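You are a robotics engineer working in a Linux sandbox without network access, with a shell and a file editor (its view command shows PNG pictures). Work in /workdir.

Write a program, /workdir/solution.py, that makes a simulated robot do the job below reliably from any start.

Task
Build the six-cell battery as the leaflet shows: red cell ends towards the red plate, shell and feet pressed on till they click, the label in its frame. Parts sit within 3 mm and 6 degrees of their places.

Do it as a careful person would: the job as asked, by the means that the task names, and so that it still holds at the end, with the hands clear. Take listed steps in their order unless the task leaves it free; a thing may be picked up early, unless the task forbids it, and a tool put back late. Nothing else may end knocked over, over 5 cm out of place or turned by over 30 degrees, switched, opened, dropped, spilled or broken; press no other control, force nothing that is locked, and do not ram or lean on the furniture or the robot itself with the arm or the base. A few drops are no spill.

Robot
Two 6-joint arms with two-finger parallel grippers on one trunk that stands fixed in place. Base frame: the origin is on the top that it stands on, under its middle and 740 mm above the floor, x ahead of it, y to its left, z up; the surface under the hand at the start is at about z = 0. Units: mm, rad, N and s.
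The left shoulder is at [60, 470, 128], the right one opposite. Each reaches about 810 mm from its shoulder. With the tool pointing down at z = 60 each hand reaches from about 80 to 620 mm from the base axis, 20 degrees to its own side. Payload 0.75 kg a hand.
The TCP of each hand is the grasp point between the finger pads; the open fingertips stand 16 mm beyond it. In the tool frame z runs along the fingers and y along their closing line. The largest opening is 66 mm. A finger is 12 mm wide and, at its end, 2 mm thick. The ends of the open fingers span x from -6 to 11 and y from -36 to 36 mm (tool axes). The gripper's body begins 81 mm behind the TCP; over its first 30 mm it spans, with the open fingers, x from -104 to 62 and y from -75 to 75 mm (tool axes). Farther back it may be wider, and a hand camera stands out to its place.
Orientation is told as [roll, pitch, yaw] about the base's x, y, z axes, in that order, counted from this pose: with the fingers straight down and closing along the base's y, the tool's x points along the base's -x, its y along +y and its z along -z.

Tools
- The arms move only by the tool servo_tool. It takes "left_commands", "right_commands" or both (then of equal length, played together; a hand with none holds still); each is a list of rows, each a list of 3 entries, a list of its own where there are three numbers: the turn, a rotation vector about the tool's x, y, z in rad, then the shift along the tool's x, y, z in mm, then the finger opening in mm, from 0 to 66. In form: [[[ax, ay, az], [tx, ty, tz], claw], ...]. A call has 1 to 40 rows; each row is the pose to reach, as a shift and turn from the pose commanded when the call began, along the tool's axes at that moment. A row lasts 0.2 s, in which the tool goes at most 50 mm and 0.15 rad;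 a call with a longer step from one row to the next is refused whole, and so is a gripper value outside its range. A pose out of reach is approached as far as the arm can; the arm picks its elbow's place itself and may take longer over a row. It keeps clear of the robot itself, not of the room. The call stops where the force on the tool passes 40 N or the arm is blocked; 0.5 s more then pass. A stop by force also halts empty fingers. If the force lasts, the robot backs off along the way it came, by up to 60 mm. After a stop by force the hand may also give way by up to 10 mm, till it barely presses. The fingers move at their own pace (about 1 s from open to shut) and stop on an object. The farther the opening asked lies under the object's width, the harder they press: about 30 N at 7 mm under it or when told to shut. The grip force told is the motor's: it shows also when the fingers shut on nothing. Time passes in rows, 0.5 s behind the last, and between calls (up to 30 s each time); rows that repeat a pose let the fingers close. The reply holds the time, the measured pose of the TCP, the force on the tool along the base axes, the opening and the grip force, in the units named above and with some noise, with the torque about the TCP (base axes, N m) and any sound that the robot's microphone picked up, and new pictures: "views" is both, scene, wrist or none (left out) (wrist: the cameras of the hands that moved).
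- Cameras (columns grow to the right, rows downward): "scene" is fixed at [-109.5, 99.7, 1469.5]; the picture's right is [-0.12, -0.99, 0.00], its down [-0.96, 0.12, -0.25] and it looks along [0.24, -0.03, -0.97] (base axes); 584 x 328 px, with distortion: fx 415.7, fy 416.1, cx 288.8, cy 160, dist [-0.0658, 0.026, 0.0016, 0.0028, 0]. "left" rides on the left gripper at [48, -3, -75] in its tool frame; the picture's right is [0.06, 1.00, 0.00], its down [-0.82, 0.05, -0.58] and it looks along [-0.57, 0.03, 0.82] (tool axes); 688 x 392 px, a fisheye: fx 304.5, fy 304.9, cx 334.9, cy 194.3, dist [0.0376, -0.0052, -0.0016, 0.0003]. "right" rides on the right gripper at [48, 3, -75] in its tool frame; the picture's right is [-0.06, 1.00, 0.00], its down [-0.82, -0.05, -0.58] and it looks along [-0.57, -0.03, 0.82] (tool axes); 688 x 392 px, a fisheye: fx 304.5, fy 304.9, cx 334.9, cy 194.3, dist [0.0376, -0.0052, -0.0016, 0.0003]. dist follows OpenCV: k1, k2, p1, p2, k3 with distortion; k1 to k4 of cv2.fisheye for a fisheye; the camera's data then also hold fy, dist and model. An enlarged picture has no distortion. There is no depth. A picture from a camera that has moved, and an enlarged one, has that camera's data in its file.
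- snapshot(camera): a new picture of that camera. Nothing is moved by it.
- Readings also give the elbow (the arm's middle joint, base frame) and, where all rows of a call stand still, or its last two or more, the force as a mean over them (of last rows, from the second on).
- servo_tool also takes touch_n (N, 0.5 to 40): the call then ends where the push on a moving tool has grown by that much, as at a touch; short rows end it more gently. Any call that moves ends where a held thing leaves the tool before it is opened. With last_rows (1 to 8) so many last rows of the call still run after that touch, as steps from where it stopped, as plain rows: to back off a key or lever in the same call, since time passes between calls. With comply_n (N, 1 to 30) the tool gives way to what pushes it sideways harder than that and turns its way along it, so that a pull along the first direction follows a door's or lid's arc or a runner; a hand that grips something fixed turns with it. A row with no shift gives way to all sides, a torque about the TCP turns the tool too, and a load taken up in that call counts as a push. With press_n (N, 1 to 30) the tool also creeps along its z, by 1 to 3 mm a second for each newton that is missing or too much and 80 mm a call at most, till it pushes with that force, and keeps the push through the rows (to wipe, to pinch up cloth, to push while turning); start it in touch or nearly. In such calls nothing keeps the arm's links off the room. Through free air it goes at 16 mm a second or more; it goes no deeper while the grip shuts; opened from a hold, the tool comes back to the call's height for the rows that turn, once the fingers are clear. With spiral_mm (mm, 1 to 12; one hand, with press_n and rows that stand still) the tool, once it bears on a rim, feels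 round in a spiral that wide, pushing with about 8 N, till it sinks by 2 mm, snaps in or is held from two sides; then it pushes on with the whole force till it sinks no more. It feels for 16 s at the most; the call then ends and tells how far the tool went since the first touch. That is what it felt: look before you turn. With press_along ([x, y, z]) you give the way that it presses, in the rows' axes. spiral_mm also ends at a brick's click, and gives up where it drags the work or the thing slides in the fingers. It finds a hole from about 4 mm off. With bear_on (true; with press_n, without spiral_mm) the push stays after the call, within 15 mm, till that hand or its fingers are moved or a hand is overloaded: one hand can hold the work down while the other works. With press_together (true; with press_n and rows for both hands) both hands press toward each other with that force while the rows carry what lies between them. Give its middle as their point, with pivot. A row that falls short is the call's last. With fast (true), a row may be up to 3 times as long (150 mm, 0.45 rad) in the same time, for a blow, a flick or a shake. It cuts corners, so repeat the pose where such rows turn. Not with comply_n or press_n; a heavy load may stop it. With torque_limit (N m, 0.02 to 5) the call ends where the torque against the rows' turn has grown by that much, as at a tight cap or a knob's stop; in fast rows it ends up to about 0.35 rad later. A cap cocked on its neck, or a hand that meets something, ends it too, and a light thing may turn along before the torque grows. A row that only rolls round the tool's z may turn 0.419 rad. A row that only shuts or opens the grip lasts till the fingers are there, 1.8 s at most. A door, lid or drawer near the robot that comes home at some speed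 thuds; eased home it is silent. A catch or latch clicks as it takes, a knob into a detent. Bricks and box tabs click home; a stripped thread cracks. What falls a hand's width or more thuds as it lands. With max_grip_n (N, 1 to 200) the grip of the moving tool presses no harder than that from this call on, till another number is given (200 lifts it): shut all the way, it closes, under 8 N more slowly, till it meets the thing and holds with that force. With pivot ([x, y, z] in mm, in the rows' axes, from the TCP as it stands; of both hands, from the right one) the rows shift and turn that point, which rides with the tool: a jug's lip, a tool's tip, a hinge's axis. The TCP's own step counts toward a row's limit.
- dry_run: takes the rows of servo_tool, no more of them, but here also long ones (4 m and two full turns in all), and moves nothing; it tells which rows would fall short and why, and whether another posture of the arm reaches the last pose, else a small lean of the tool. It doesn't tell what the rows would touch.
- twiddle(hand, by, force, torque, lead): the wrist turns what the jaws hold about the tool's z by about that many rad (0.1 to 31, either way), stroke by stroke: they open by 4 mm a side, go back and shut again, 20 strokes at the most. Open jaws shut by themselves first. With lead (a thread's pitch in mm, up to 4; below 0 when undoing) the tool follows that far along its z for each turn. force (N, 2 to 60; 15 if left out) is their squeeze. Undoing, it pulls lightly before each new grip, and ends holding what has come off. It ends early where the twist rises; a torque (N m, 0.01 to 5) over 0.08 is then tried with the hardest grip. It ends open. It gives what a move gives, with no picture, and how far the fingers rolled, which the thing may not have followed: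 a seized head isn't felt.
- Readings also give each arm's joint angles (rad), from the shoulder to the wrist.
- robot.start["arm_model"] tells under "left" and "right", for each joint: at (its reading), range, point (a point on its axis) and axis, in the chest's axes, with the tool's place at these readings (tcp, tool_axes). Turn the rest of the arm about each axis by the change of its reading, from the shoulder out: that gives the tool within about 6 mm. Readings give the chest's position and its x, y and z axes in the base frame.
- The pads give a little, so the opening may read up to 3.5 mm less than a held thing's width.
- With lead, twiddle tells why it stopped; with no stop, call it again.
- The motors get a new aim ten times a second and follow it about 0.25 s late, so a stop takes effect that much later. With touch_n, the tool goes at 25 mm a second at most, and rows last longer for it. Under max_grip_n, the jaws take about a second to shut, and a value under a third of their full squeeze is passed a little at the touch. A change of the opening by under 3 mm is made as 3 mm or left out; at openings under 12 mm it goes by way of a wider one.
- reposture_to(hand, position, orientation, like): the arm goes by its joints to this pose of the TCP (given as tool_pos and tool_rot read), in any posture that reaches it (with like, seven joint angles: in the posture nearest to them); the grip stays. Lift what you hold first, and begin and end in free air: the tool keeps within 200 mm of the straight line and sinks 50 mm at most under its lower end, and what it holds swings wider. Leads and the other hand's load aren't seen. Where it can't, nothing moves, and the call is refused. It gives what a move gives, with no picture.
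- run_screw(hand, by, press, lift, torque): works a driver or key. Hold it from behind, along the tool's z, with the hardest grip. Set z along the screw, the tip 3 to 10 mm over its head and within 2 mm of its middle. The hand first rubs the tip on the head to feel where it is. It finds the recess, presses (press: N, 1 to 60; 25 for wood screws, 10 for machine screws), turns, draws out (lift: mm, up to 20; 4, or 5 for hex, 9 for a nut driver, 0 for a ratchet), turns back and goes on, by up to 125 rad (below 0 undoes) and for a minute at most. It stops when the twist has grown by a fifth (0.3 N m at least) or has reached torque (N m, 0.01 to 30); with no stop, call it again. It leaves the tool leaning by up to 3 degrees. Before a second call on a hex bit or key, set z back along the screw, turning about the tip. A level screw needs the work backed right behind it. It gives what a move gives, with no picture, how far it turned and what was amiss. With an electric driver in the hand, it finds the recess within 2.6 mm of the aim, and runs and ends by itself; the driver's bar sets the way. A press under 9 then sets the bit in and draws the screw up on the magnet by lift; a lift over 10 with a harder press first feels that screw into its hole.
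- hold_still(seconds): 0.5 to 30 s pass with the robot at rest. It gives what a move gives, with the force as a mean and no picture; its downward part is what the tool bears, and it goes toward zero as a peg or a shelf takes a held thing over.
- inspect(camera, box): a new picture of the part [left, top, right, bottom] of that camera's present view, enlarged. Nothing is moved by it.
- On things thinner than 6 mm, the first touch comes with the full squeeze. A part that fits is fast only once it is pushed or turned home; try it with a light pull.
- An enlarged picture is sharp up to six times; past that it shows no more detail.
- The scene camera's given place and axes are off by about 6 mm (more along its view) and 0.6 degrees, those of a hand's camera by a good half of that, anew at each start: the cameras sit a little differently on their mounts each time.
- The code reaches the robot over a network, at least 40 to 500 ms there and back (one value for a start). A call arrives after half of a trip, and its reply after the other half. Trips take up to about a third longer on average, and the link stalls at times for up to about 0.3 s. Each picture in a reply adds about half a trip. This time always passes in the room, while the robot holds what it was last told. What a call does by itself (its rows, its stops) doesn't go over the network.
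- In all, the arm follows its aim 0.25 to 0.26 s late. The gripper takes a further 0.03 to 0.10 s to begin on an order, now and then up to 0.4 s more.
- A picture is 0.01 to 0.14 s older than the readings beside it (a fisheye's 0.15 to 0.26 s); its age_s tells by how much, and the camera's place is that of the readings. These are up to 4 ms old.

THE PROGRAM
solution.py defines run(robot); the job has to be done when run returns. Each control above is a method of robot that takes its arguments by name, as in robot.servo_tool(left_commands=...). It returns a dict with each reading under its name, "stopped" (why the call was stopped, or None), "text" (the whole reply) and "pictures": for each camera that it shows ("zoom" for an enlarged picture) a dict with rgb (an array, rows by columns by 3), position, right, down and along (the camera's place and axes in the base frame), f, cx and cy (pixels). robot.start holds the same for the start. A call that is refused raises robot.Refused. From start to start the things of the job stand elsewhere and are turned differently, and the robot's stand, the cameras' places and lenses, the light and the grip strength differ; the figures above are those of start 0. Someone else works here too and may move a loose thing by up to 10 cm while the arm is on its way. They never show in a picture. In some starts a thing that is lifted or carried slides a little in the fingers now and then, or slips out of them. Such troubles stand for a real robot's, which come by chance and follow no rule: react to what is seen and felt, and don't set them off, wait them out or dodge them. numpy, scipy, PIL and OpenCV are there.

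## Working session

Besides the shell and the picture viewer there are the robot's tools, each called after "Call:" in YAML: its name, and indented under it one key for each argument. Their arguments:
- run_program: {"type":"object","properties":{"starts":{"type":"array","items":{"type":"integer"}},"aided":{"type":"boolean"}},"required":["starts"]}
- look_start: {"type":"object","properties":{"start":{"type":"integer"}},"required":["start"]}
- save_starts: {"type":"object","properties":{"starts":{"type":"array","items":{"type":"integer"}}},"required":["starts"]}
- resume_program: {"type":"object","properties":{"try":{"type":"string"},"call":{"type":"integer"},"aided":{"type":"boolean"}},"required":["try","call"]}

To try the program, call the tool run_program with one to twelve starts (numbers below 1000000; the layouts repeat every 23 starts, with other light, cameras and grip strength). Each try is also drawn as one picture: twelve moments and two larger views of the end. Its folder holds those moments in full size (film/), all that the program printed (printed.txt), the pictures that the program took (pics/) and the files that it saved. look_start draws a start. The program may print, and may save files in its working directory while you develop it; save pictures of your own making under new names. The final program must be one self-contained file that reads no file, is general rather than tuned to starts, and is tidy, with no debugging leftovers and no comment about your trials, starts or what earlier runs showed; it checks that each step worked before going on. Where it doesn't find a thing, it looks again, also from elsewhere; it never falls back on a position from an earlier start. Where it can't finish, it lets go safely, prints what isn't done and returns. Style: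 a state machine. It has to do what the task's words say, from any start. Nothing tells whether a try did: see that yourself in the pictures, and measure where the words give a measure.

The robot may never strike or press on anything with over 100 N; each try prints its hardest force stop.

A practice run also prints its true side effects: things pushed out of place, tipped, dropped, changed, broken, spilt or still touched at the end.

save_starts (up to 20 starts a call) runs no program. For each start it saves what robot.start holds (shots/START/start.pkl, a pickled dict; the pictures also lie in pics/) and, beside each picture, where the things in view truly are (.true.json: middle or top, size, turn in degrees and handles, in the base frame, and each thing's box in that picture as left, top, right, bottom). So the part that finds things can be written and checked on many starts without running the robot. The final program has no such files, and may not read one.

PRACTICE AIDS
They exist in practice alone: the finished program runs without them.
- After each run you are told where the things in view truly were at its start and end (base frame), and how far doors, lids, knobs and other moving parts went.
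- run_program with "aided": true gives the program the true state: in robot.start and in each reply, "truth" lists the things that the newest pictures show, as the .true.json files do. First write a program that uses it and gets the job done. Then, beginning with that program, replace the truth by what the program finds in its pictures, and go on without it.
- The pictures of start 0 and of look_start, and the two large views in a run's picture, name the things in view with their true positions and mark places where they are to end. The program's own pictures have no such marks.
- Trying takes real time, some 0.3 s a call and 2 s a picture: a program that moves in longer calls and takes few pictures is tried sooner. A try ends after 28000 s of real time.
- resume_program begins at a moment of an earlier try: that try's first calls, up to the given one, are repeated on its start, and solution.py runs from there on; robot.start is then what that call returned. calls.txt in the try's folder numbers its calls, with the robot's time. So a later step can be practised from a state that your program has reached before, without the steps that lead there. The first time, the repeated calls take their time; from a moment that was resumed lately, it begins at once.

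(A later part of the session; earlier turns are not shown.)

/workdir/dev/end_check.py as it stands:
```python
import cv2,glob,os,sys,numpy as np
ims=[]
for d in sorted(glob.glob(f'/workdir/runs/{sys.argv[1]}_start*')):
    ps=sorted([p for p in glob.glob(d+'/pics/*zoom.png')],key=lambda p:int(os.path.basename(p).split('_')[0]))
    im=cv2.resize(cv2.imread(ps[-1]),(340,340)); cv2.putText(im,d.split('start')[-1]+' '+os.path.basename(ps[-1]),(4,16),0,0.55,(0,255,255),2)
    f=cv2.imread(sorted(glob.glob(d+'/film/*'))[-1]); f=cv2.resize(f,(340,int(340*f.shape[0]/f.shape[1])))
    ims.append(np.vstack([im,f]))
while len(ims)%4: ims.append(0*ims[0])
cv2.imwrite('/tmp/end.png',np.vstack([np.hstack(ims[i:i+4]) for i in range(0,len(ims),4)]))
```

View /tmp/open.png

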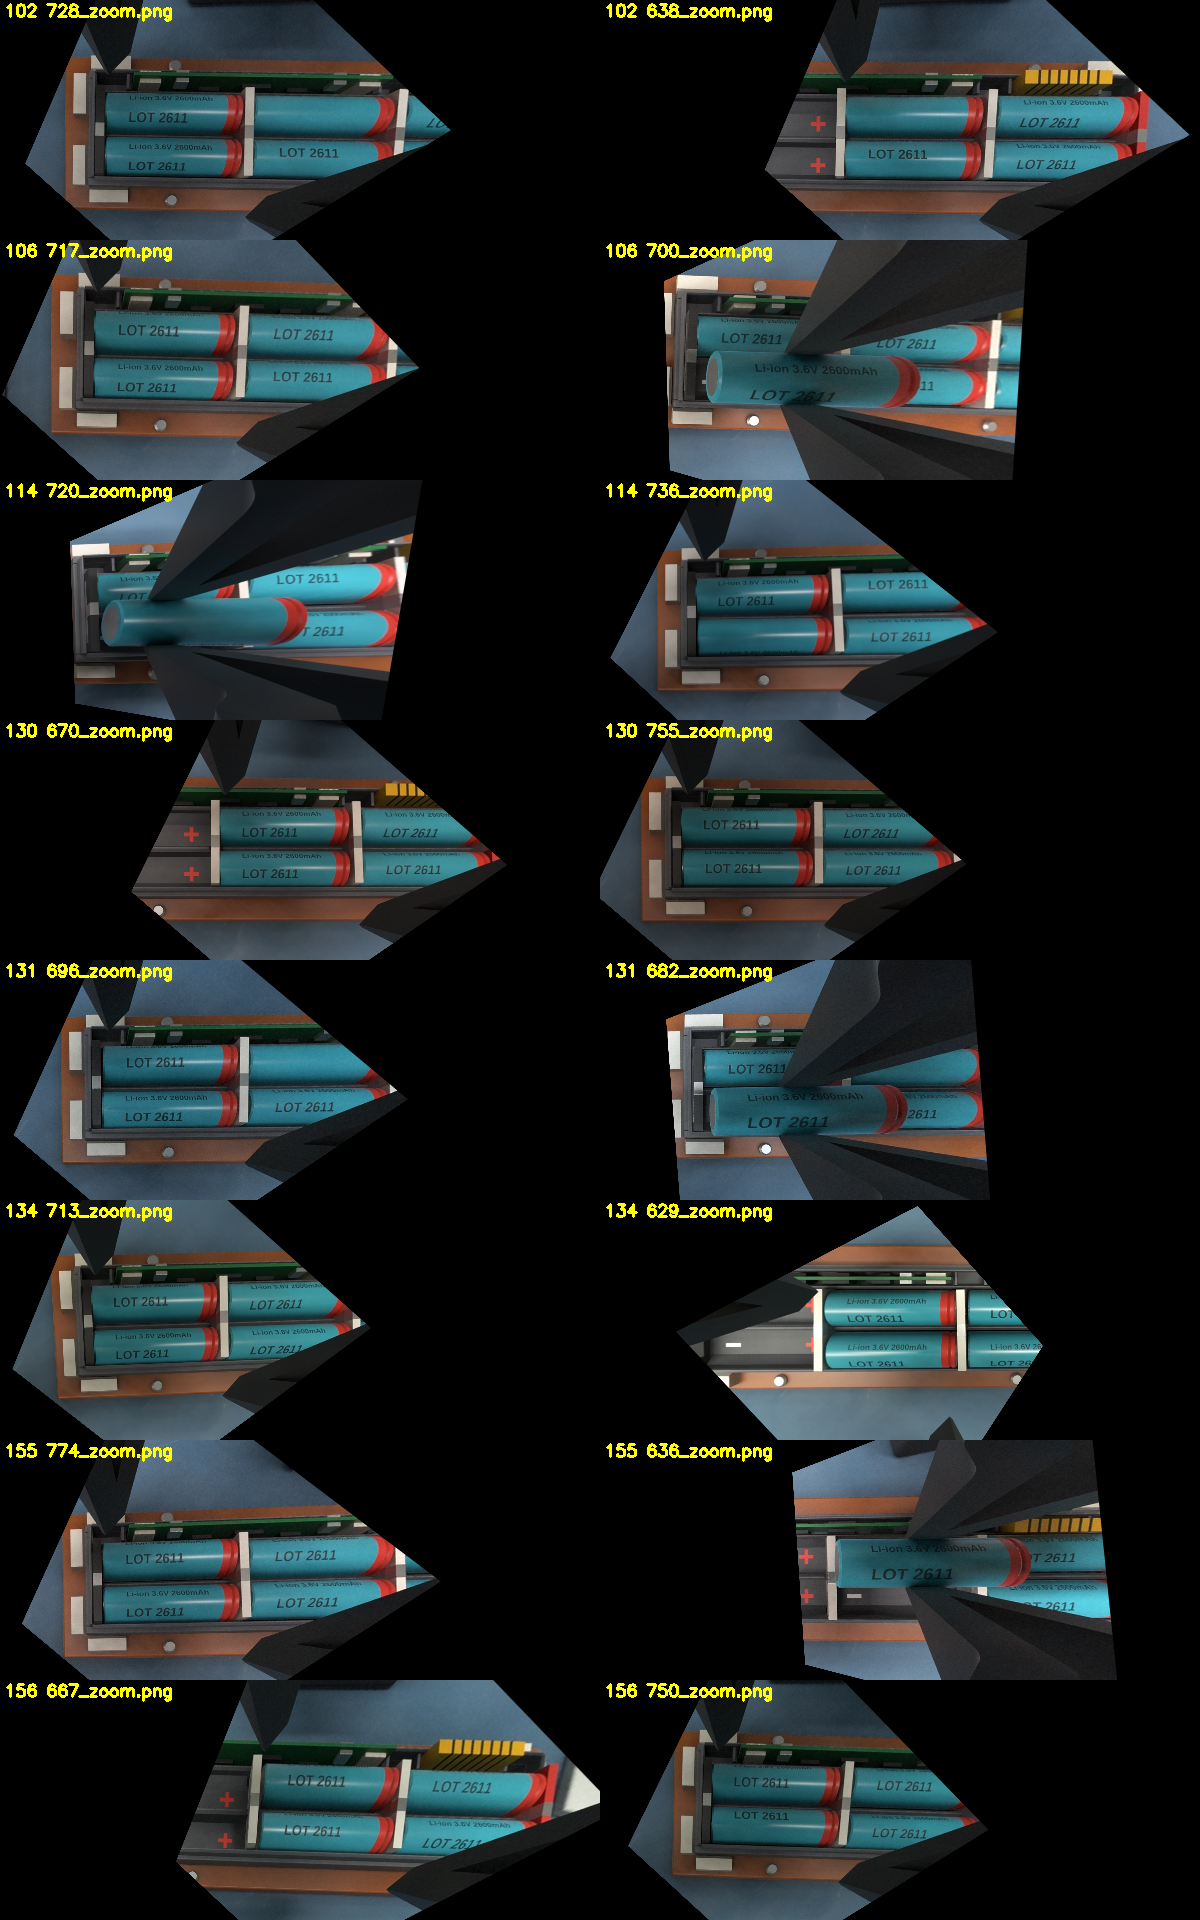

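View /tmp/end.png

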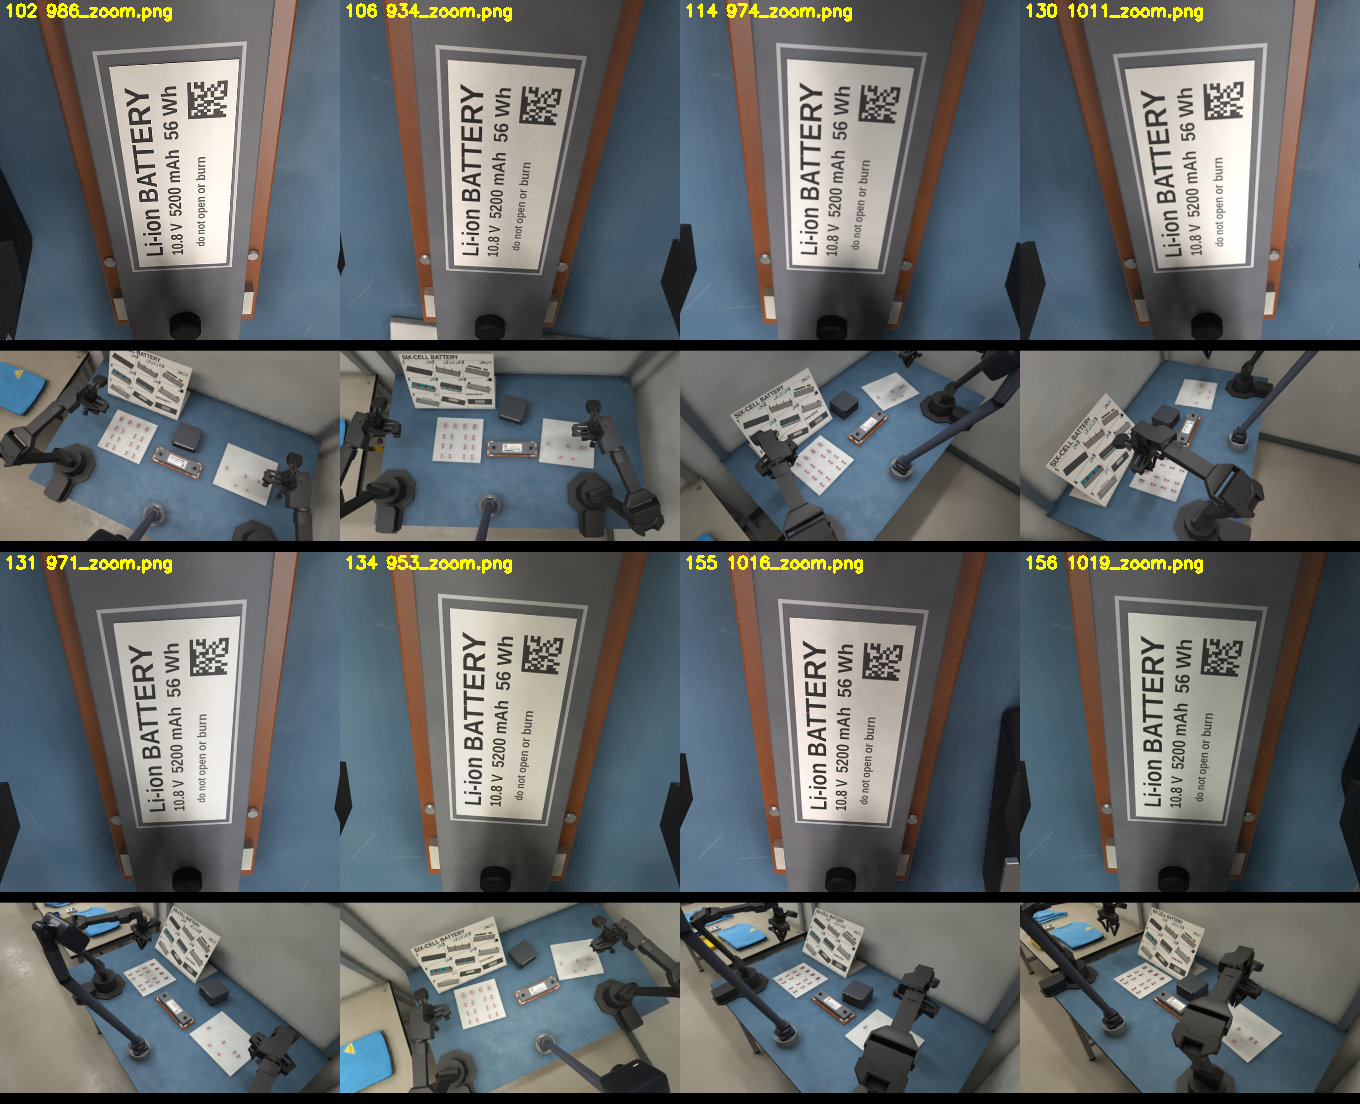

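Call:
run_program:
  starts: [135,136,2301,4604,6908,9212,11517,13819]

```text
start 135: the program ran to its end; ended at 1755 s after 937 calls; force stops 0; side effects: none; picture: runs/049_start135/film.png
truly, at the start (base frame, mm): round cell middle [193.0, 138.0, 9.0], turned -69.0 degrees; round cell middle [91.0, 200.0, 9.0], turned -46.0 degrees; round cell middle [317.0, 586.0, 12.0], turned 99.0 degrees; round cell middle [336.0, 250.0, 9.0], turned -62.0 degrees; round cell middle [221.0, 448.0, 15.0], turned 29.0 degrees; round cell middle [115.0, 74.0, 9.0], turned 89.0 degrees; black contact plate middle [382.0, 401.0, 15.0], turned -98.0 degrees; white contact plate middle [395.0, 500.0, 15.0], turned -98.0 degrees; white contact plate middle [375.0, 351.0, 15.0], turned -98.0 degrees; red contact plate middle [389.0, 451.0, 15.0], turned -98.0 degrees; green protection board middle [515.0, -115.0, 9.0], turned 27.0 degrees; yellow connector middle [149.0, -35.0, 12.0], turned -15.0 degrees; rating label middle [433.0, 64.0, 75.0], turned -94.0 degrees; upper shell middle [312.0, -248.0, 16.0], turned -104.0 degrees; rubber foot middle [143.0, -261.0, 10.0], turned -66.0 degrees; rubber foot middle [157.0, -177.0, 10.0], turned 67.0 degrees
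truly, at the end (base frame, mm): round cell middle [260.0, 30.0, 19.0], turned -90.0 degrees; round cell middle [282.0, 100.0, 19.0], turned -90.0 degrees; round cell middle [259.0, 101.0, 19.0], turned -90.0 degrees; round cell middle [282.0, 30.0, 19.0], turned -90.0 degrees; rating label middle [275.0, 100.0, 32.0], turned 180.0 degrees; upper shell middle [275.0, 100.0, 26.0], turned 90.0 degrees; rubber foot middle [275.0, 10.0, 36.0], turned -92.0 degrees; rubber foot middle [275.0, 190.0, 36.0], turned 74.0 degrees; parts board middle [314.0, 435.0, 7.0], turned -98.0 degrees; parts board middle [242.0, -196.0, 6.0], turned -106.0 degrees; leaflet middle [574.0, 373.0, 133.0], turned -93.0 degrees; lower shell middle [275.0, 100.0, 15.0], turned -90.0 degrees; label feeder middle [471.0, 62.0, 38.0], turned -94.0 degrees
Trouble: stopped in row 6 (left hand): the held thing left the tool; the commanded pose is now the measured one
Trouble: stopped in row 15 (left hand): the held thing left the tool; the commanded pose is now the measured one
The battery is built

start 136: the program ran to its end; ended at 1937 s after 1034 calls; force stops 0; side effects: none; picture: runs/049_start136/film.png
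truly, at the start (base frame, mm): round cell middle [106.0, 154.0, 9.0], turned -6.0 degrees; round cell middle [402.0, 369.0, 9.0], turned 145.0 degrees; round cell middle [87.0, -59.0, 9.0], turned 21.0 degrees; round cell middle [474.0, 199.0, 9.0], turned 81.0 degrees; round cell middle [284.0, 221.0, 15.0], turned 24.0 degrees; round cell middle [151.0, 257.0, 9.0], turned 119.0 degrees; black contact plate middle [390.0, 137.0, 15.0], turned -91.0 degrees; white contact plate middle [391.0, 237.0, 15.0], turned -91.0 degrees; white contact plate middle [389.0, 87.0, 15.0], turned -91.0 degrees; red contact plate middle [391.0, 187.0, 15.0], turned -91.0 degrees; green protection board middle [575.0, -209.0, 9.0], turned -167.0 degrees; yellow connector middle [50.0, -271.0, 9.0], turned -94.0 degrees; rating label middle [391.0, -90.0, 75.0], turned -96.0 degrees; upper shell middle [393.0, -308.0, 16.0], turned 78.0 degrees; rubber foot middle [125.0, -278.0, 4.0], turned 25.0 degrees; rubber foot middle [267.0, -449.0, 10.0], turned 20.0 degrees
truly, at the end (base frame, mm): round cell middle [281.0, -171.0, 19.0], turned -90.0 degrees; round cell middle [259.0, -30.0, 19.0], turned -90.0 degrees; round cell middle [259.0, -101.0, 19.0], turned -90.0 degrees; yellow connector middle [297.0, -170.0, 19.0], turned -90.0 degrees; rating label middle [275.0, -101.0, 32.0], turned 0.0 degrees; upper shell middle [275.0, -100.0, 26.0], turned 90.0 degrees; rubber foot middle [275.0, -10.0, 36.0], turned 10.0 degrees; rubber foot middle [275.0, -190.0, 36.0], turned 93.0 degrees; parts board middle [305.0, -405.0, 6.0], turned -90.0 degrees; parts board middle [318.0, 163.0, 7.0], turned -91.0 degrees; lower shell middle [275.0, -100.0, 15.0], turned -90.0 degrees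; label feeder middle [429.0, -95.0, 38.0], turned -96.0 degrees; leaflet middle [584.0, 200.0, 133.0], turned -90.0 degrees
The battery is built

start 2301: the program ran to its end; ended at 1902 s after 990 calls; force stops 0; side effects: none; picture: runs/049_start2301/film.png
truly, at the start (base frame, mm): round cell middle [172.0, 233.0, 13.0], turned -17.0 degrees; round cell middle [332.0, 72.0, 15.0], turned -22.0 degrees; round cell middle [374.0, 398.0, 9.0], turned 14.0 degrees; round cell middle [114.0, -134.0, 9.0], turned 109.0 degrees; round cell middle [240.0, 370.0, 9.0], turned -80.0 degrees; round cell middle [13.0, 117.0, 9.0], turned 143.0 degrees; black contact plate middle [377.0, 165.0, 15.0], turned -90.0 degrees; white contact plate middle [377.0, 265.0, 15.0], turned -90.0 degrees; white contact plate middle [377.0, 115.0, 15.0], turned -90.0 degrees; red contact plate middle [377.0, 215.0, 15.0], turned -90.0 degrees; green protection board middle [285.0, -573.0, 15.0], turned -88.0 degrees; yellow connector middle [235.0, -453.0, 12.0], turned -29.0 degrees; rating label middle [357.0, -39.0, 75.0], turned -90.0 degrees; upper shell middle [550.0, -291.0, 10.0], turned -56.0 degrees; rubber foot middle [206.0, -103.0, 4.0], turned -110.0 degrees; rubber foot middle [449.0, -148.0, 4.0], turned -127.0 degrees
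truly, at the end (base frame, mm): round cell middle [281.0, -101.0, 19.0], turned -90.0 degrees; round cell middle [259.0, -171.0, 19.0], turned -90.0 degrees; round cell middle [281.0, -170.0, 19.0], turned -90.0 degrees; rating label middle [275.0, -100.0, 32.0], turned 180.0 degrees; upper shell middle [275.0, -100.0, 26.0], turned 90.0 degrees; rubber foot middle [275.0, -10.0, 36.0], turned -46.0 degrees; rubber foot middle [275.0, -190.0, 36.0], turned -152.0 degrees; parts board middle [363.0, -444.0, 6.0], turned -88.0 degrees; parts board middle [305.0, 191.0, 7.0], turned -90.0 degrees; lower shell middle [275.0, -100.0, 15.0], turned -90.0 degrees; leaflet middle [583.0, 181.0, 133.0], turned -89.0 degrees; label feeder middle [395.0, -39.0, 38.0], turned -90.0 degrees
The battery is built

start 4604: the program ran to its end; ended at 1865 s after 966 calls; force stops 0; side effects: none; picture: runs/049_start4604/film.png
truly, at the start (base frame, mm): round cell middle [360.0, 475.0, 9.0], turned 8.0 degrees; round cell middle [437.0, 416.0, 9.0], turned -53.0 degrees; round cell middle [264.0, 416.0, 14.0], turned -108.0 degrees; round cell middle [179.0, 172.0, 15.0], turned -177.0 degrees; round cell middle [350.0, 161.0, 14.0], turned 82.0 degrees; round cell middle [114.0, 12.0, 9.0], turned 111.0 degrees; black contact plate middle [369.0, 264.0, 15.0], turned -90.0 degrees; white contact plate middle [370.0, 364.0, 15.0], turned -90.0 degrees; white contact plate middle [369.0, 214.0, 15.0], turned -90.0 degrees; red contact plate middle [369.0, 314.0, 15.0], turned -90.0 degrees; green protection board middle [208.0, -288.0, 9.0], turned 78.0 degrees; yellow connector middle [338.0, -417.0, 15.0], turned -164.0 degrees; rating label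 middle [413.0, 6.0, 75.0], turned -97.0 degrees; upper shell middle [471.0, -244.0, 16.0], turned -96.0 degrees; rubber foot middle [405.0, -231.0, 10.0], turned -79.0 degrees; rubber foot middle [138.0, -53.0, 4.0], turned -11.0 degrees
truly, at the end (base frame, mm): round cell middle [281.0, 1.0, 19.0], turned -90.0 degrees; round cell middle [259.0, -69.0, 19.0], turned -90.0 degrees; round cell middle [281.0, -71.0, 19.0], turned -90.0 degrees; rating label middle [275.0, 1.0, 32.0], turned -180.0 degrees; upper shell middle [275.0, 0.0, 26.0], turned -90.0 degrees; rubber foot middle [275.0, -90.0, 36.0], turned -49.0 degrees; rubber foot middle [275.0, 90.0, 36.0], turned -59.0 degrees; parts board middle [297.0, 290.0, 7.0], turned -90.0 degrees; parts board middle [417.0, -307.0, 6.0], turned -97.0 degrees; leaflet middle [584.0, 300.0, 133.0], turned -90.0 degrees; lower shell middle [275.0, 0.0, 15.0], turned -90.0 degrees
The battery is built

start 6908: the program ran to its end; ended at 2017 s after 956 calls; force stops 0; side effects: none; picture: runs/049_start6908/film.png
truly, at the start (base frame, mm): round cell middle [264.0, 383.0, 13.0], turned 33.0 degrees; round cell middle [322.0, 84.0, 9.0], turned -66.0 degrees; round cell middle [115.0, 329.0, 9.0], turned -14.0 degrees; round cell middle [165.0, 150.0, 9.0], turned 101.0 degrees; round cell middle [91.0, 89.0, 9.0], turned -72.0 degrees; round cell middle [460.0, 208.0, 9.0], turned -76.0 degrees; black contact plate middle [382.0, 227.0, 15.0], turned -90.0 degrees; white contact plate middle [382.0, 327.0, 15.0], turned -90.0 degrees; white contact plate middle [382.0, 177.0, 15.0], turned -90.0 degrees; red contact plate middle [382.0, 277.0, 15.0], turned -90.0 degrees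; green protection board middle [150.0, -117.0, 9.0], turned 174.0 degrees; yellow connector middle [466.0, -155.0, 9.0], turned 7.0 degrees; rating label middle [396.0, -53.0, 75.0], turned -100.0 degrees; upper shell middle [373.0, -468.0, 16.0], turned 49.0 degrees; rubber foot middle [592.0, -105.0, 4.0], turned 172.0 degrees; rubber foot middle [156.0, -179.0, 4.0], turned -130.0 degrees
truly, at the end (base frame, mm): round cell middle [281.0, -120.0, 19.0], turned -90.0 degrees; round cell middle [260.0, -121.0, 19.0], turned -90.0 degrees; green protection board middle [297.0, -20.0, 19.0], turned -90.0 degrees; rating label middle [275.0, -49.0, 32.0], turned 0.0 degrees; upper shell middle [275.0, -50.0, 26.0], turned 90.0 degrees; rubber foot middle [275.0, 40.0, 36.0], turned 90.0 degrees; rubber foot middle [275.0, -140.0, 36.0], turned -140.0 degrees; parts board middle [341.0, -360.0, 6.0], turned -89.0 degrees; parts board middle [309.0, 253.0, 7.0], turned -90.0 degrees; leaflet middle [573.0, 278.0, 133.0], turned -90.0 degrees; lower shell middle [275.0, -50.0, 15.0], turned -90.0 degrees; label feeder middle [433.0, -60.0, 38.0], turned -100.0 degrees
The battery is built

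start 9212: the program ran to its end; ended at 2172 s after 968 calls; force stops 0; side effects: none; picture: runs/049_start9212/film.png
truly, at the start (base frame, mm): round cell middle [101.0, 104.0, 9.0], turned 129.0 degrees; round cell middle [246.0, 147.0, 9.0], turned -23.0 degrees; round cell middle [130.0, 284.0, 9.0], turned -37.0 degrees; round cell middle [498.0, 93.0, 9.0], turned 26.0 degrees; round cell middle [280.0, 487.0, 9.0], turned 27.0 degrees; round cell middle [449.0, 456.0, 9.0], turned -82.0 degrees; black contact plate middle [377.0, 265.0, 15.0], turned -90.0 degrees; white contact plate middle [377.0, 365.0, 15.0], turned -90.0 degrees; white contact plate middle [377.0, 215.0, 15.0], turned -90.0 degrees; red contact plate middle [377.0, 315.0, 15.0], turned -90.0 degrees; green protection board middle [150.0, -65.0, 9.0], turned -18.0 degrees; yellow connector middle [541.0, -162.0, 9.0], turned 53.0 degrees; rating label middle [410.0, -16.0, 75.0], turned -94.0 degrees; upper shell middle [312.0, -493.0, 15.0], turned 93.0 degrees; rubber foot middle [269.0, -350.0, 13.0], turned 106.0 degrees; rubber foot middle [39.0, -276.0, 4.0], turned -11.0 degrees
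truly, at the end (base frame, mm): round cell middle [259.0, -71.0, 19.0], turned -90.0 degrees; round cell middle [281.0, 0.0, 19.0], turned -90.0 degrees; round cell middle [259.0, 1.0, 19.0], turned -90.0 degrees; green protection board middle [296.0, 30.0, 19.0], turned -90.0 degrees; rating label middle [275.0, 1.0, 32.0], turned 1.0 degrees; upper shell middle [275.0, 0.0, 26.0], turned -90.0 degrees; rubber foot middle [275.0, -90.0, 36.0], turned -103.0 degrees; rubber foot middle [275.0, 90.0, 36.0], turned 174.0 degrees; parts board middle [280.0, -336.0, 6.0], turned -87.0 degrees; parts board middle [305.0, 290.0, 7.0], turned -90.0 degrees; leaflet middle [587.0, 357.0, 133.0], turned -90.0 degrees
The battery is built

start 11517: the program ran to its end; ended at 2188 s after 1016 calls; force stops 0; side effects: none; picture: runs/049_start11517/film.png
truly, at the start (base frame, mm): round cell middle [186.0, -93.0, 9.0], turned 71.0 degrees; round cell middle [367.0, 410.0, 15.0], turned 163.0 degrees; round cell middle [373.0, 70.0, 9.0], turned -115.0 degrees; round cell middle [443.0, 285.0, 9.0], turned -63.0 degrees; round cell middle [104.0, 159.0, 9.0], turned -125.0 degrees; round cell middle [227.0, 416.0, 15.0], turned 1.0 degrees; black contact plate middle [369.0, 276.0, 15.0], turned -90.0 degrees; white contact plate middle [370.0, 376.0, 15.0], turned -90.0 degrees; white contact plate middle [369.0, 226.0, 15.0], turned -90.0 degrees; red contact plate middle [370.0, 326.0, 15.0], turned -90.0 degrees; green protection board middle [515.0, -177.0, 9.0], turned 5.0 degrees; yellow connector middle [541.0, -106.0, 9.0], turned 19.0 degrees; rating label middle [364.0, -59.0, 75.0], turned -79.0 degrees; upper shell middle [404.0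, -358.0, 15.0], turned 93.0 degrees; rubber foot middle [253.0, -219.0, 10.0], turned -73.0 degrees; rubber foot middle [83.0, -254.0, 4.0], turned 72.0 degrees
truly, at the end (base frame, mm): round cell middle [281.0, -71.0, 19.0], turned -90.0 degrees; round cell middle [259.0, -70.0, 19.0], turned -90.0 degrees; round cell middle [281.0, -1.0, 19.0], turned -90.0 degrees; rating label middle [275.0, -1.0, 32.0], turned 0.0 degrees; upper shell middle [275.0, 0.0, 26.0], turned 90.0 degrees; rubber foot middle [275.0, 90.0, 36.0], turned -47.0 degrees; rubber foot middle [275.0, -90.0, 36.0], turned 75.0 degrees; parts board middle [305.0, -305.0, 6.0], turned -90.0 degrees; parts board middle [298.0, 301.0, 7.0], turned -90.0 degrees; leaflet middle [583.0, 327.0, 133.0], turned -90.0 degrees; label feeder middle [401.0, -52.0, 38.0], turned -79.0 degrees
Trouble: the cell lies askew
The battery is built

start 13819: the program ran to its end; ended at 2065 s after 967 calls; force stops 0; side effects: none; picture: runs/049_start13819/film.png
truly, at the start (base frame, mm): round cell middle [255.0, 238.0, 17.0], turned 85.0 degrees; round cell middle [118.0, 96.0, 9.0], turned -138.0 degrees; round cell middle [298.0, 346.0, 15.0], turned -20.0 degrees; round cell middle [405.0, 14.0, 9.0], turned 92.0 degrees; round cell middle [345.0, 32.0, 9.0], turned -70.0 degrees; round cell middle [142.0, -104.0, 9.0], turned -91.0 degrees; black contact plate middle [409.0, 189.0, 15.0], turned -97.0 degrees; white contact plate middle [422.0, 289.0, 15.0], turned -97.0 degrees; white contact plate middle [403.0, 140.0, 15.0], turned -97.0 degrees; red contact plate middle [416.0, 239.0, 15.0], turned -97.0 degrees; green protection board middle [49.0, -162.0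, 9.0], turned -22.0 degrees; yellow connector middle [300.0, -420.0, 15.0], turned 73.0 degrees; rating label middle [453.0, -119.0, 75.0], turned -77.0 degrees; upper shell middle [466.0, -351.0, 16.0], turned -129.0 degrees; rubber foot middle [189.0, -101.0, 4.0], turned 114.0 degrees; rubber foot middle [288.0, -265.0, 10.0], turned -107.0 degrees
truly, at the end (base frame, mm): round cell middle [260.0, -101.0, 19.0], turned -90.0 degrees; round cell middle [282.0, -101.0, 19.0], turned -90.0 degrees; round cell middle [281.0, -172.0, 19.0], turned -90.0 degrees; green protection board middle [297.0, -70.0, 19.0], turned -90.0 degrees; rating label middle [275.0, -100.0, 32.0], turned 0.0 degrees; upper shell middle [275.0, -100.0, 26.0], turned -90.0 degrees; rubber foot middle [275.0, -10.0, 36.0], turned 81.0 degrees; rubber foot middle [275.0, -190.0, 36.0], turned -84.0 degrees; parts board middle [353.0, -398.0, 6.0], turned -105.0 degrees; parts board middle [341.0, 224.0, 7.0], turned -97.0 degrees; lower shell middle [275.0, -100.0, 15.0], turned -90.0 degrees; leaflet middle [584.0, 200.0, 133.0], turned -90.0 degrees; label feeder middle [490.0, -110.0, 38.0], turned -77.0 degrees
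Trouble: stopped in row 7 (left hand): the held thing left the tool; the commanded pose is now the measured one
The battery is built
```

```bash
cd /workdir && cmp solution.py dev/solution_v046.py && echo same; python3 dev/open_check.py 049; python3 dev/end_check.py 049; grep -H -v 'battery is built' runs/04[6-9]_start*/printed.txt | cut -c1-130
```

```text
same
runs/046_start118/printed.txt:Trouble: the cell is not where it was
runs/046_start119/printed.txt:Trouble: stopped in row 6 (left hand): the held thing left the tool; the commanded pose is now the m
runs/046_start123/printed.txt:Trouble: the fingers missed the foot
runs/047_start138/printed.txt:Trouble: the fingers do not get round the foot
runs/047_start140/printed.txt:Trouble: the white plate lies askew
runs/048_start130/printed.txt:Trouble: stopped in row 5 (right hand): the held thing left the tool; the commanded pose is now the 
runs/048_start156/printed.txt:Trouble: the label is not seen on the shell
runs/049_start11517/printed.txt:Trouble: the cell lies askew
runs/049_start135/printed.txt:Trouble: stopped in row 6 (left hand): the held thing left the tool; the commanded pose is now the m
runs/049_start135/printed.txt:Trouble: stopped in row 15 (left hand): the held thing left the tool; the commanded pose is now the 
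runs/049_start13819/printed.txt:Trouble: stopped in row 7 (left hand): the held thing left the tool; the commanded pose is now the
```

View /tmp/open.png

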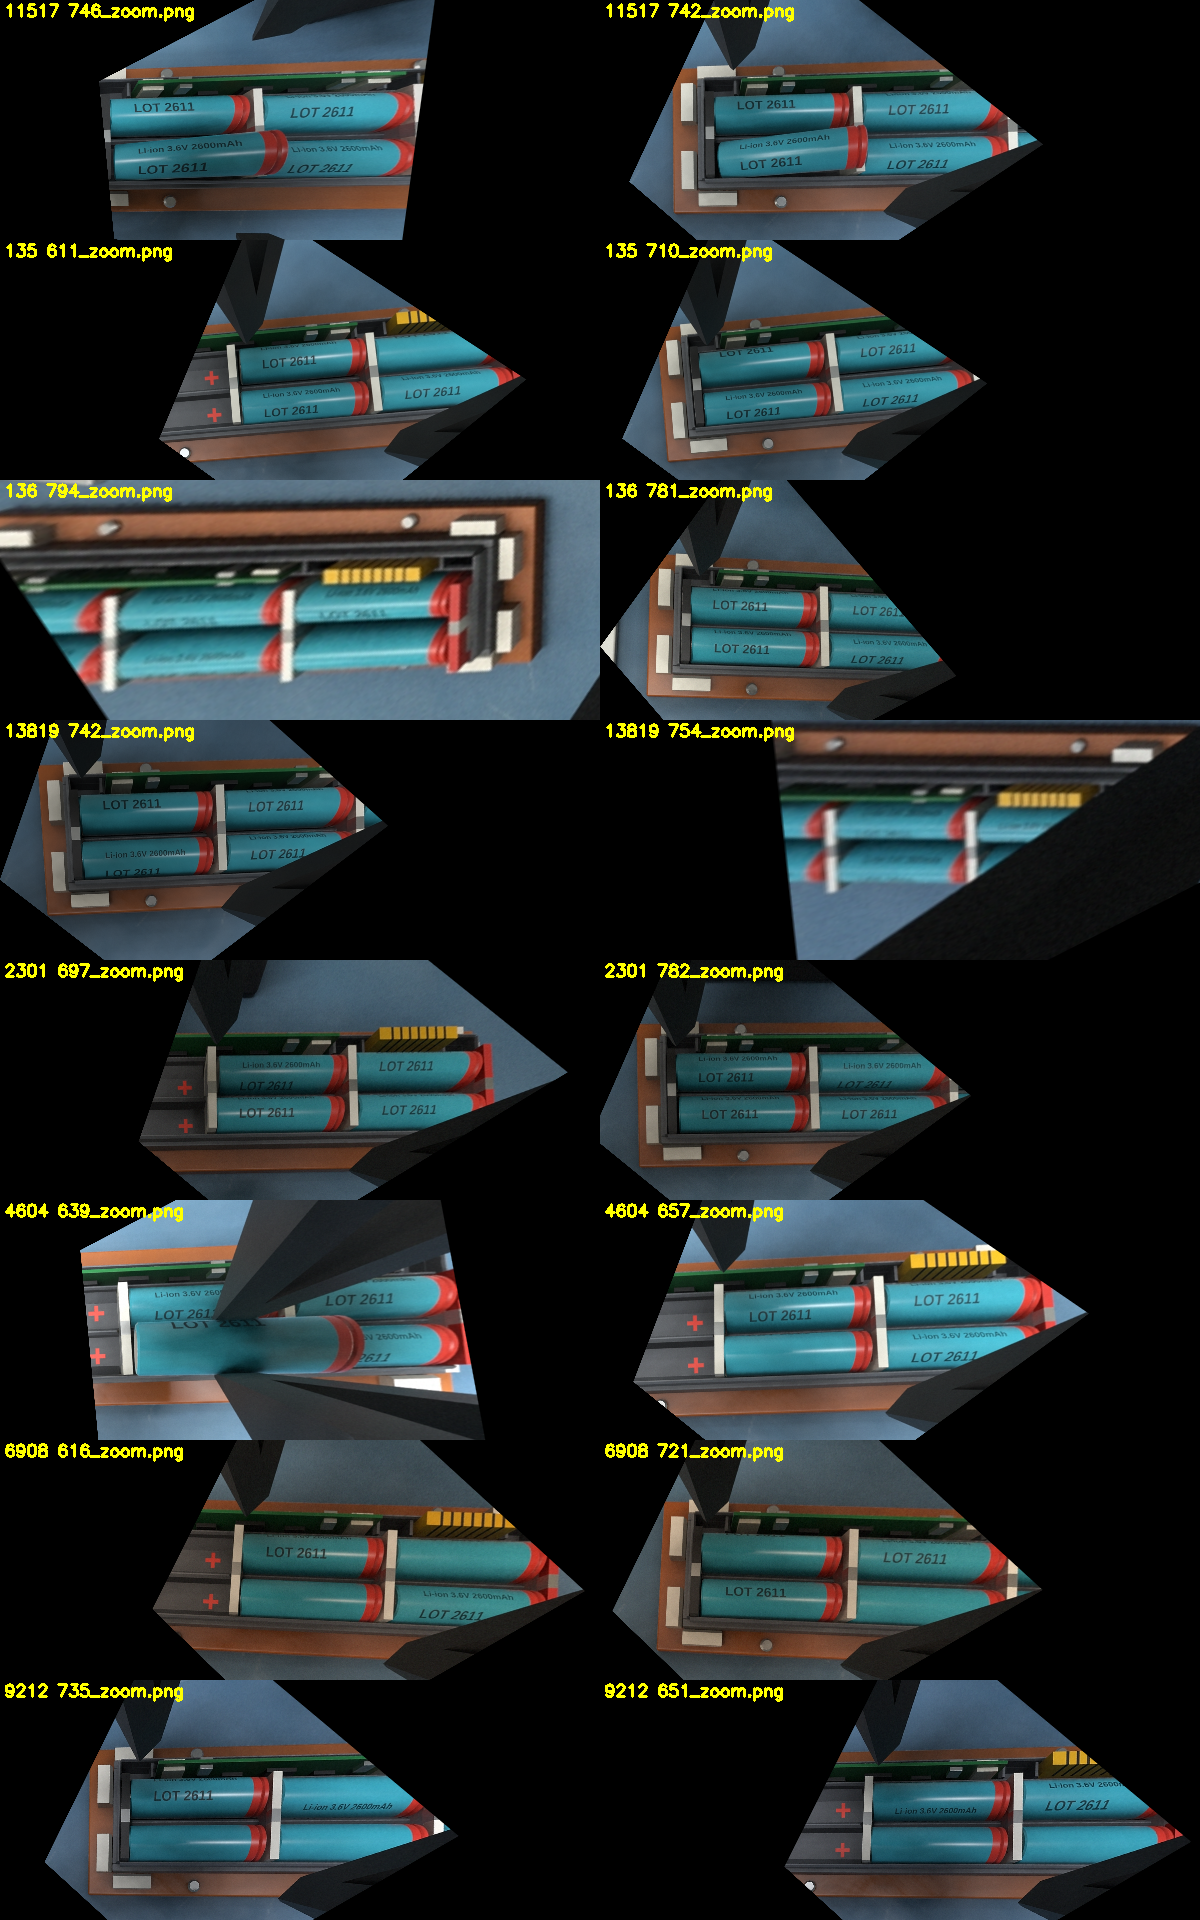

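View /tmp/end.png

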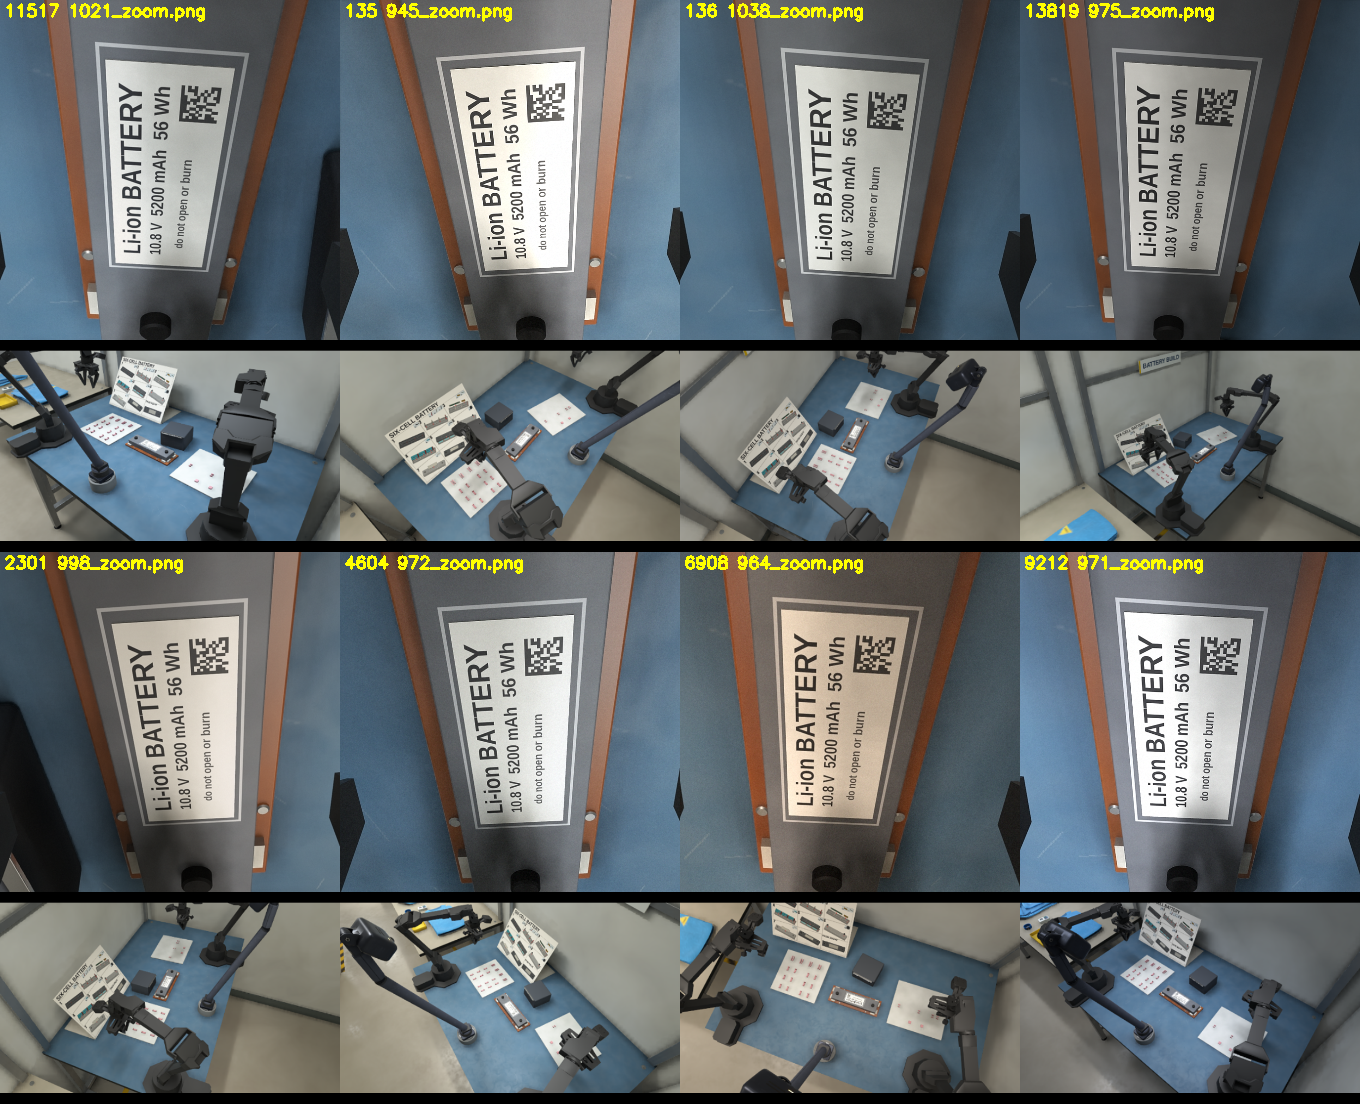

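```bash
cd /workdir && python3 - <<'EOF'
import cv2,glob,os,numpy as np
ps=sorted(glob.glob('runs/049_start11517/pics/*.png'),key=lambda p:int(os.path.basename(p).split('_')[0]))
ps=[p for p in ps if 742<=int(os.path.basename(p).split('_')[0])<=800][:10]
ims=[]
for p in ps:
    im=cv2.resize(cv2.imread(p),(280,280)); cv2.putText(im,os.path.basename(p),(4,16),0,0.55,(0,255,255),2); ims.append(im)
while len(ims)%5: ims.append(0*ims[0])
cv2.imwrite('/tmp/c.png',np.vstack([np.hstack(ims[i:i+5]) for i in range(0,len(ims),5)]))
EOF
```

```text
(no output)
```

View /tmp/c.png

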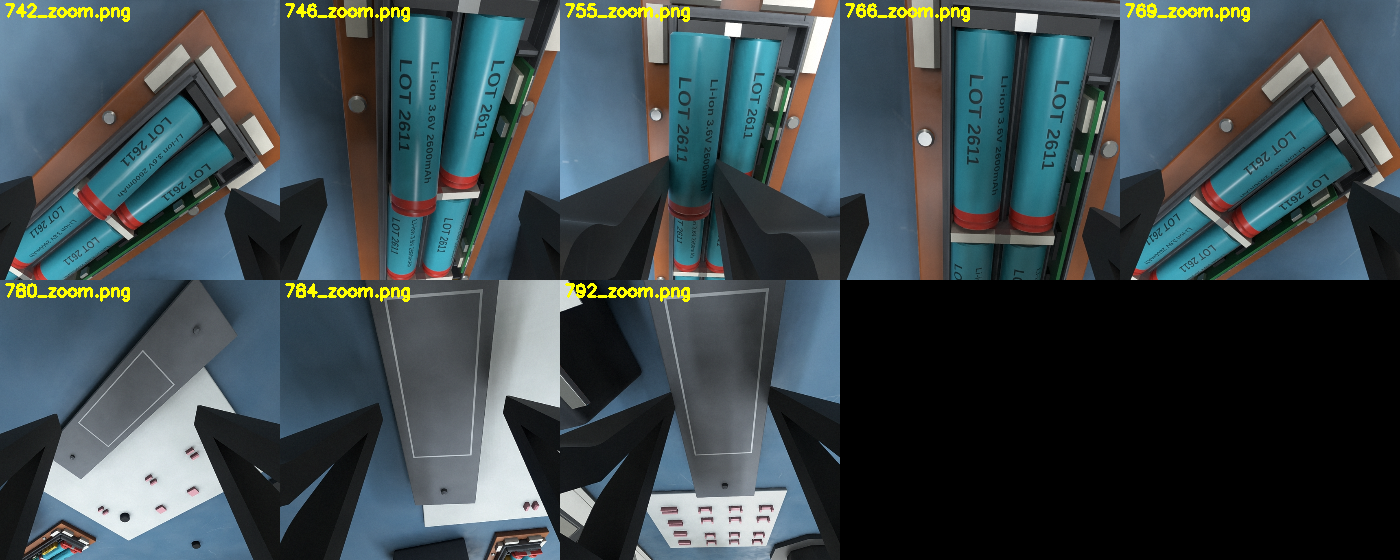

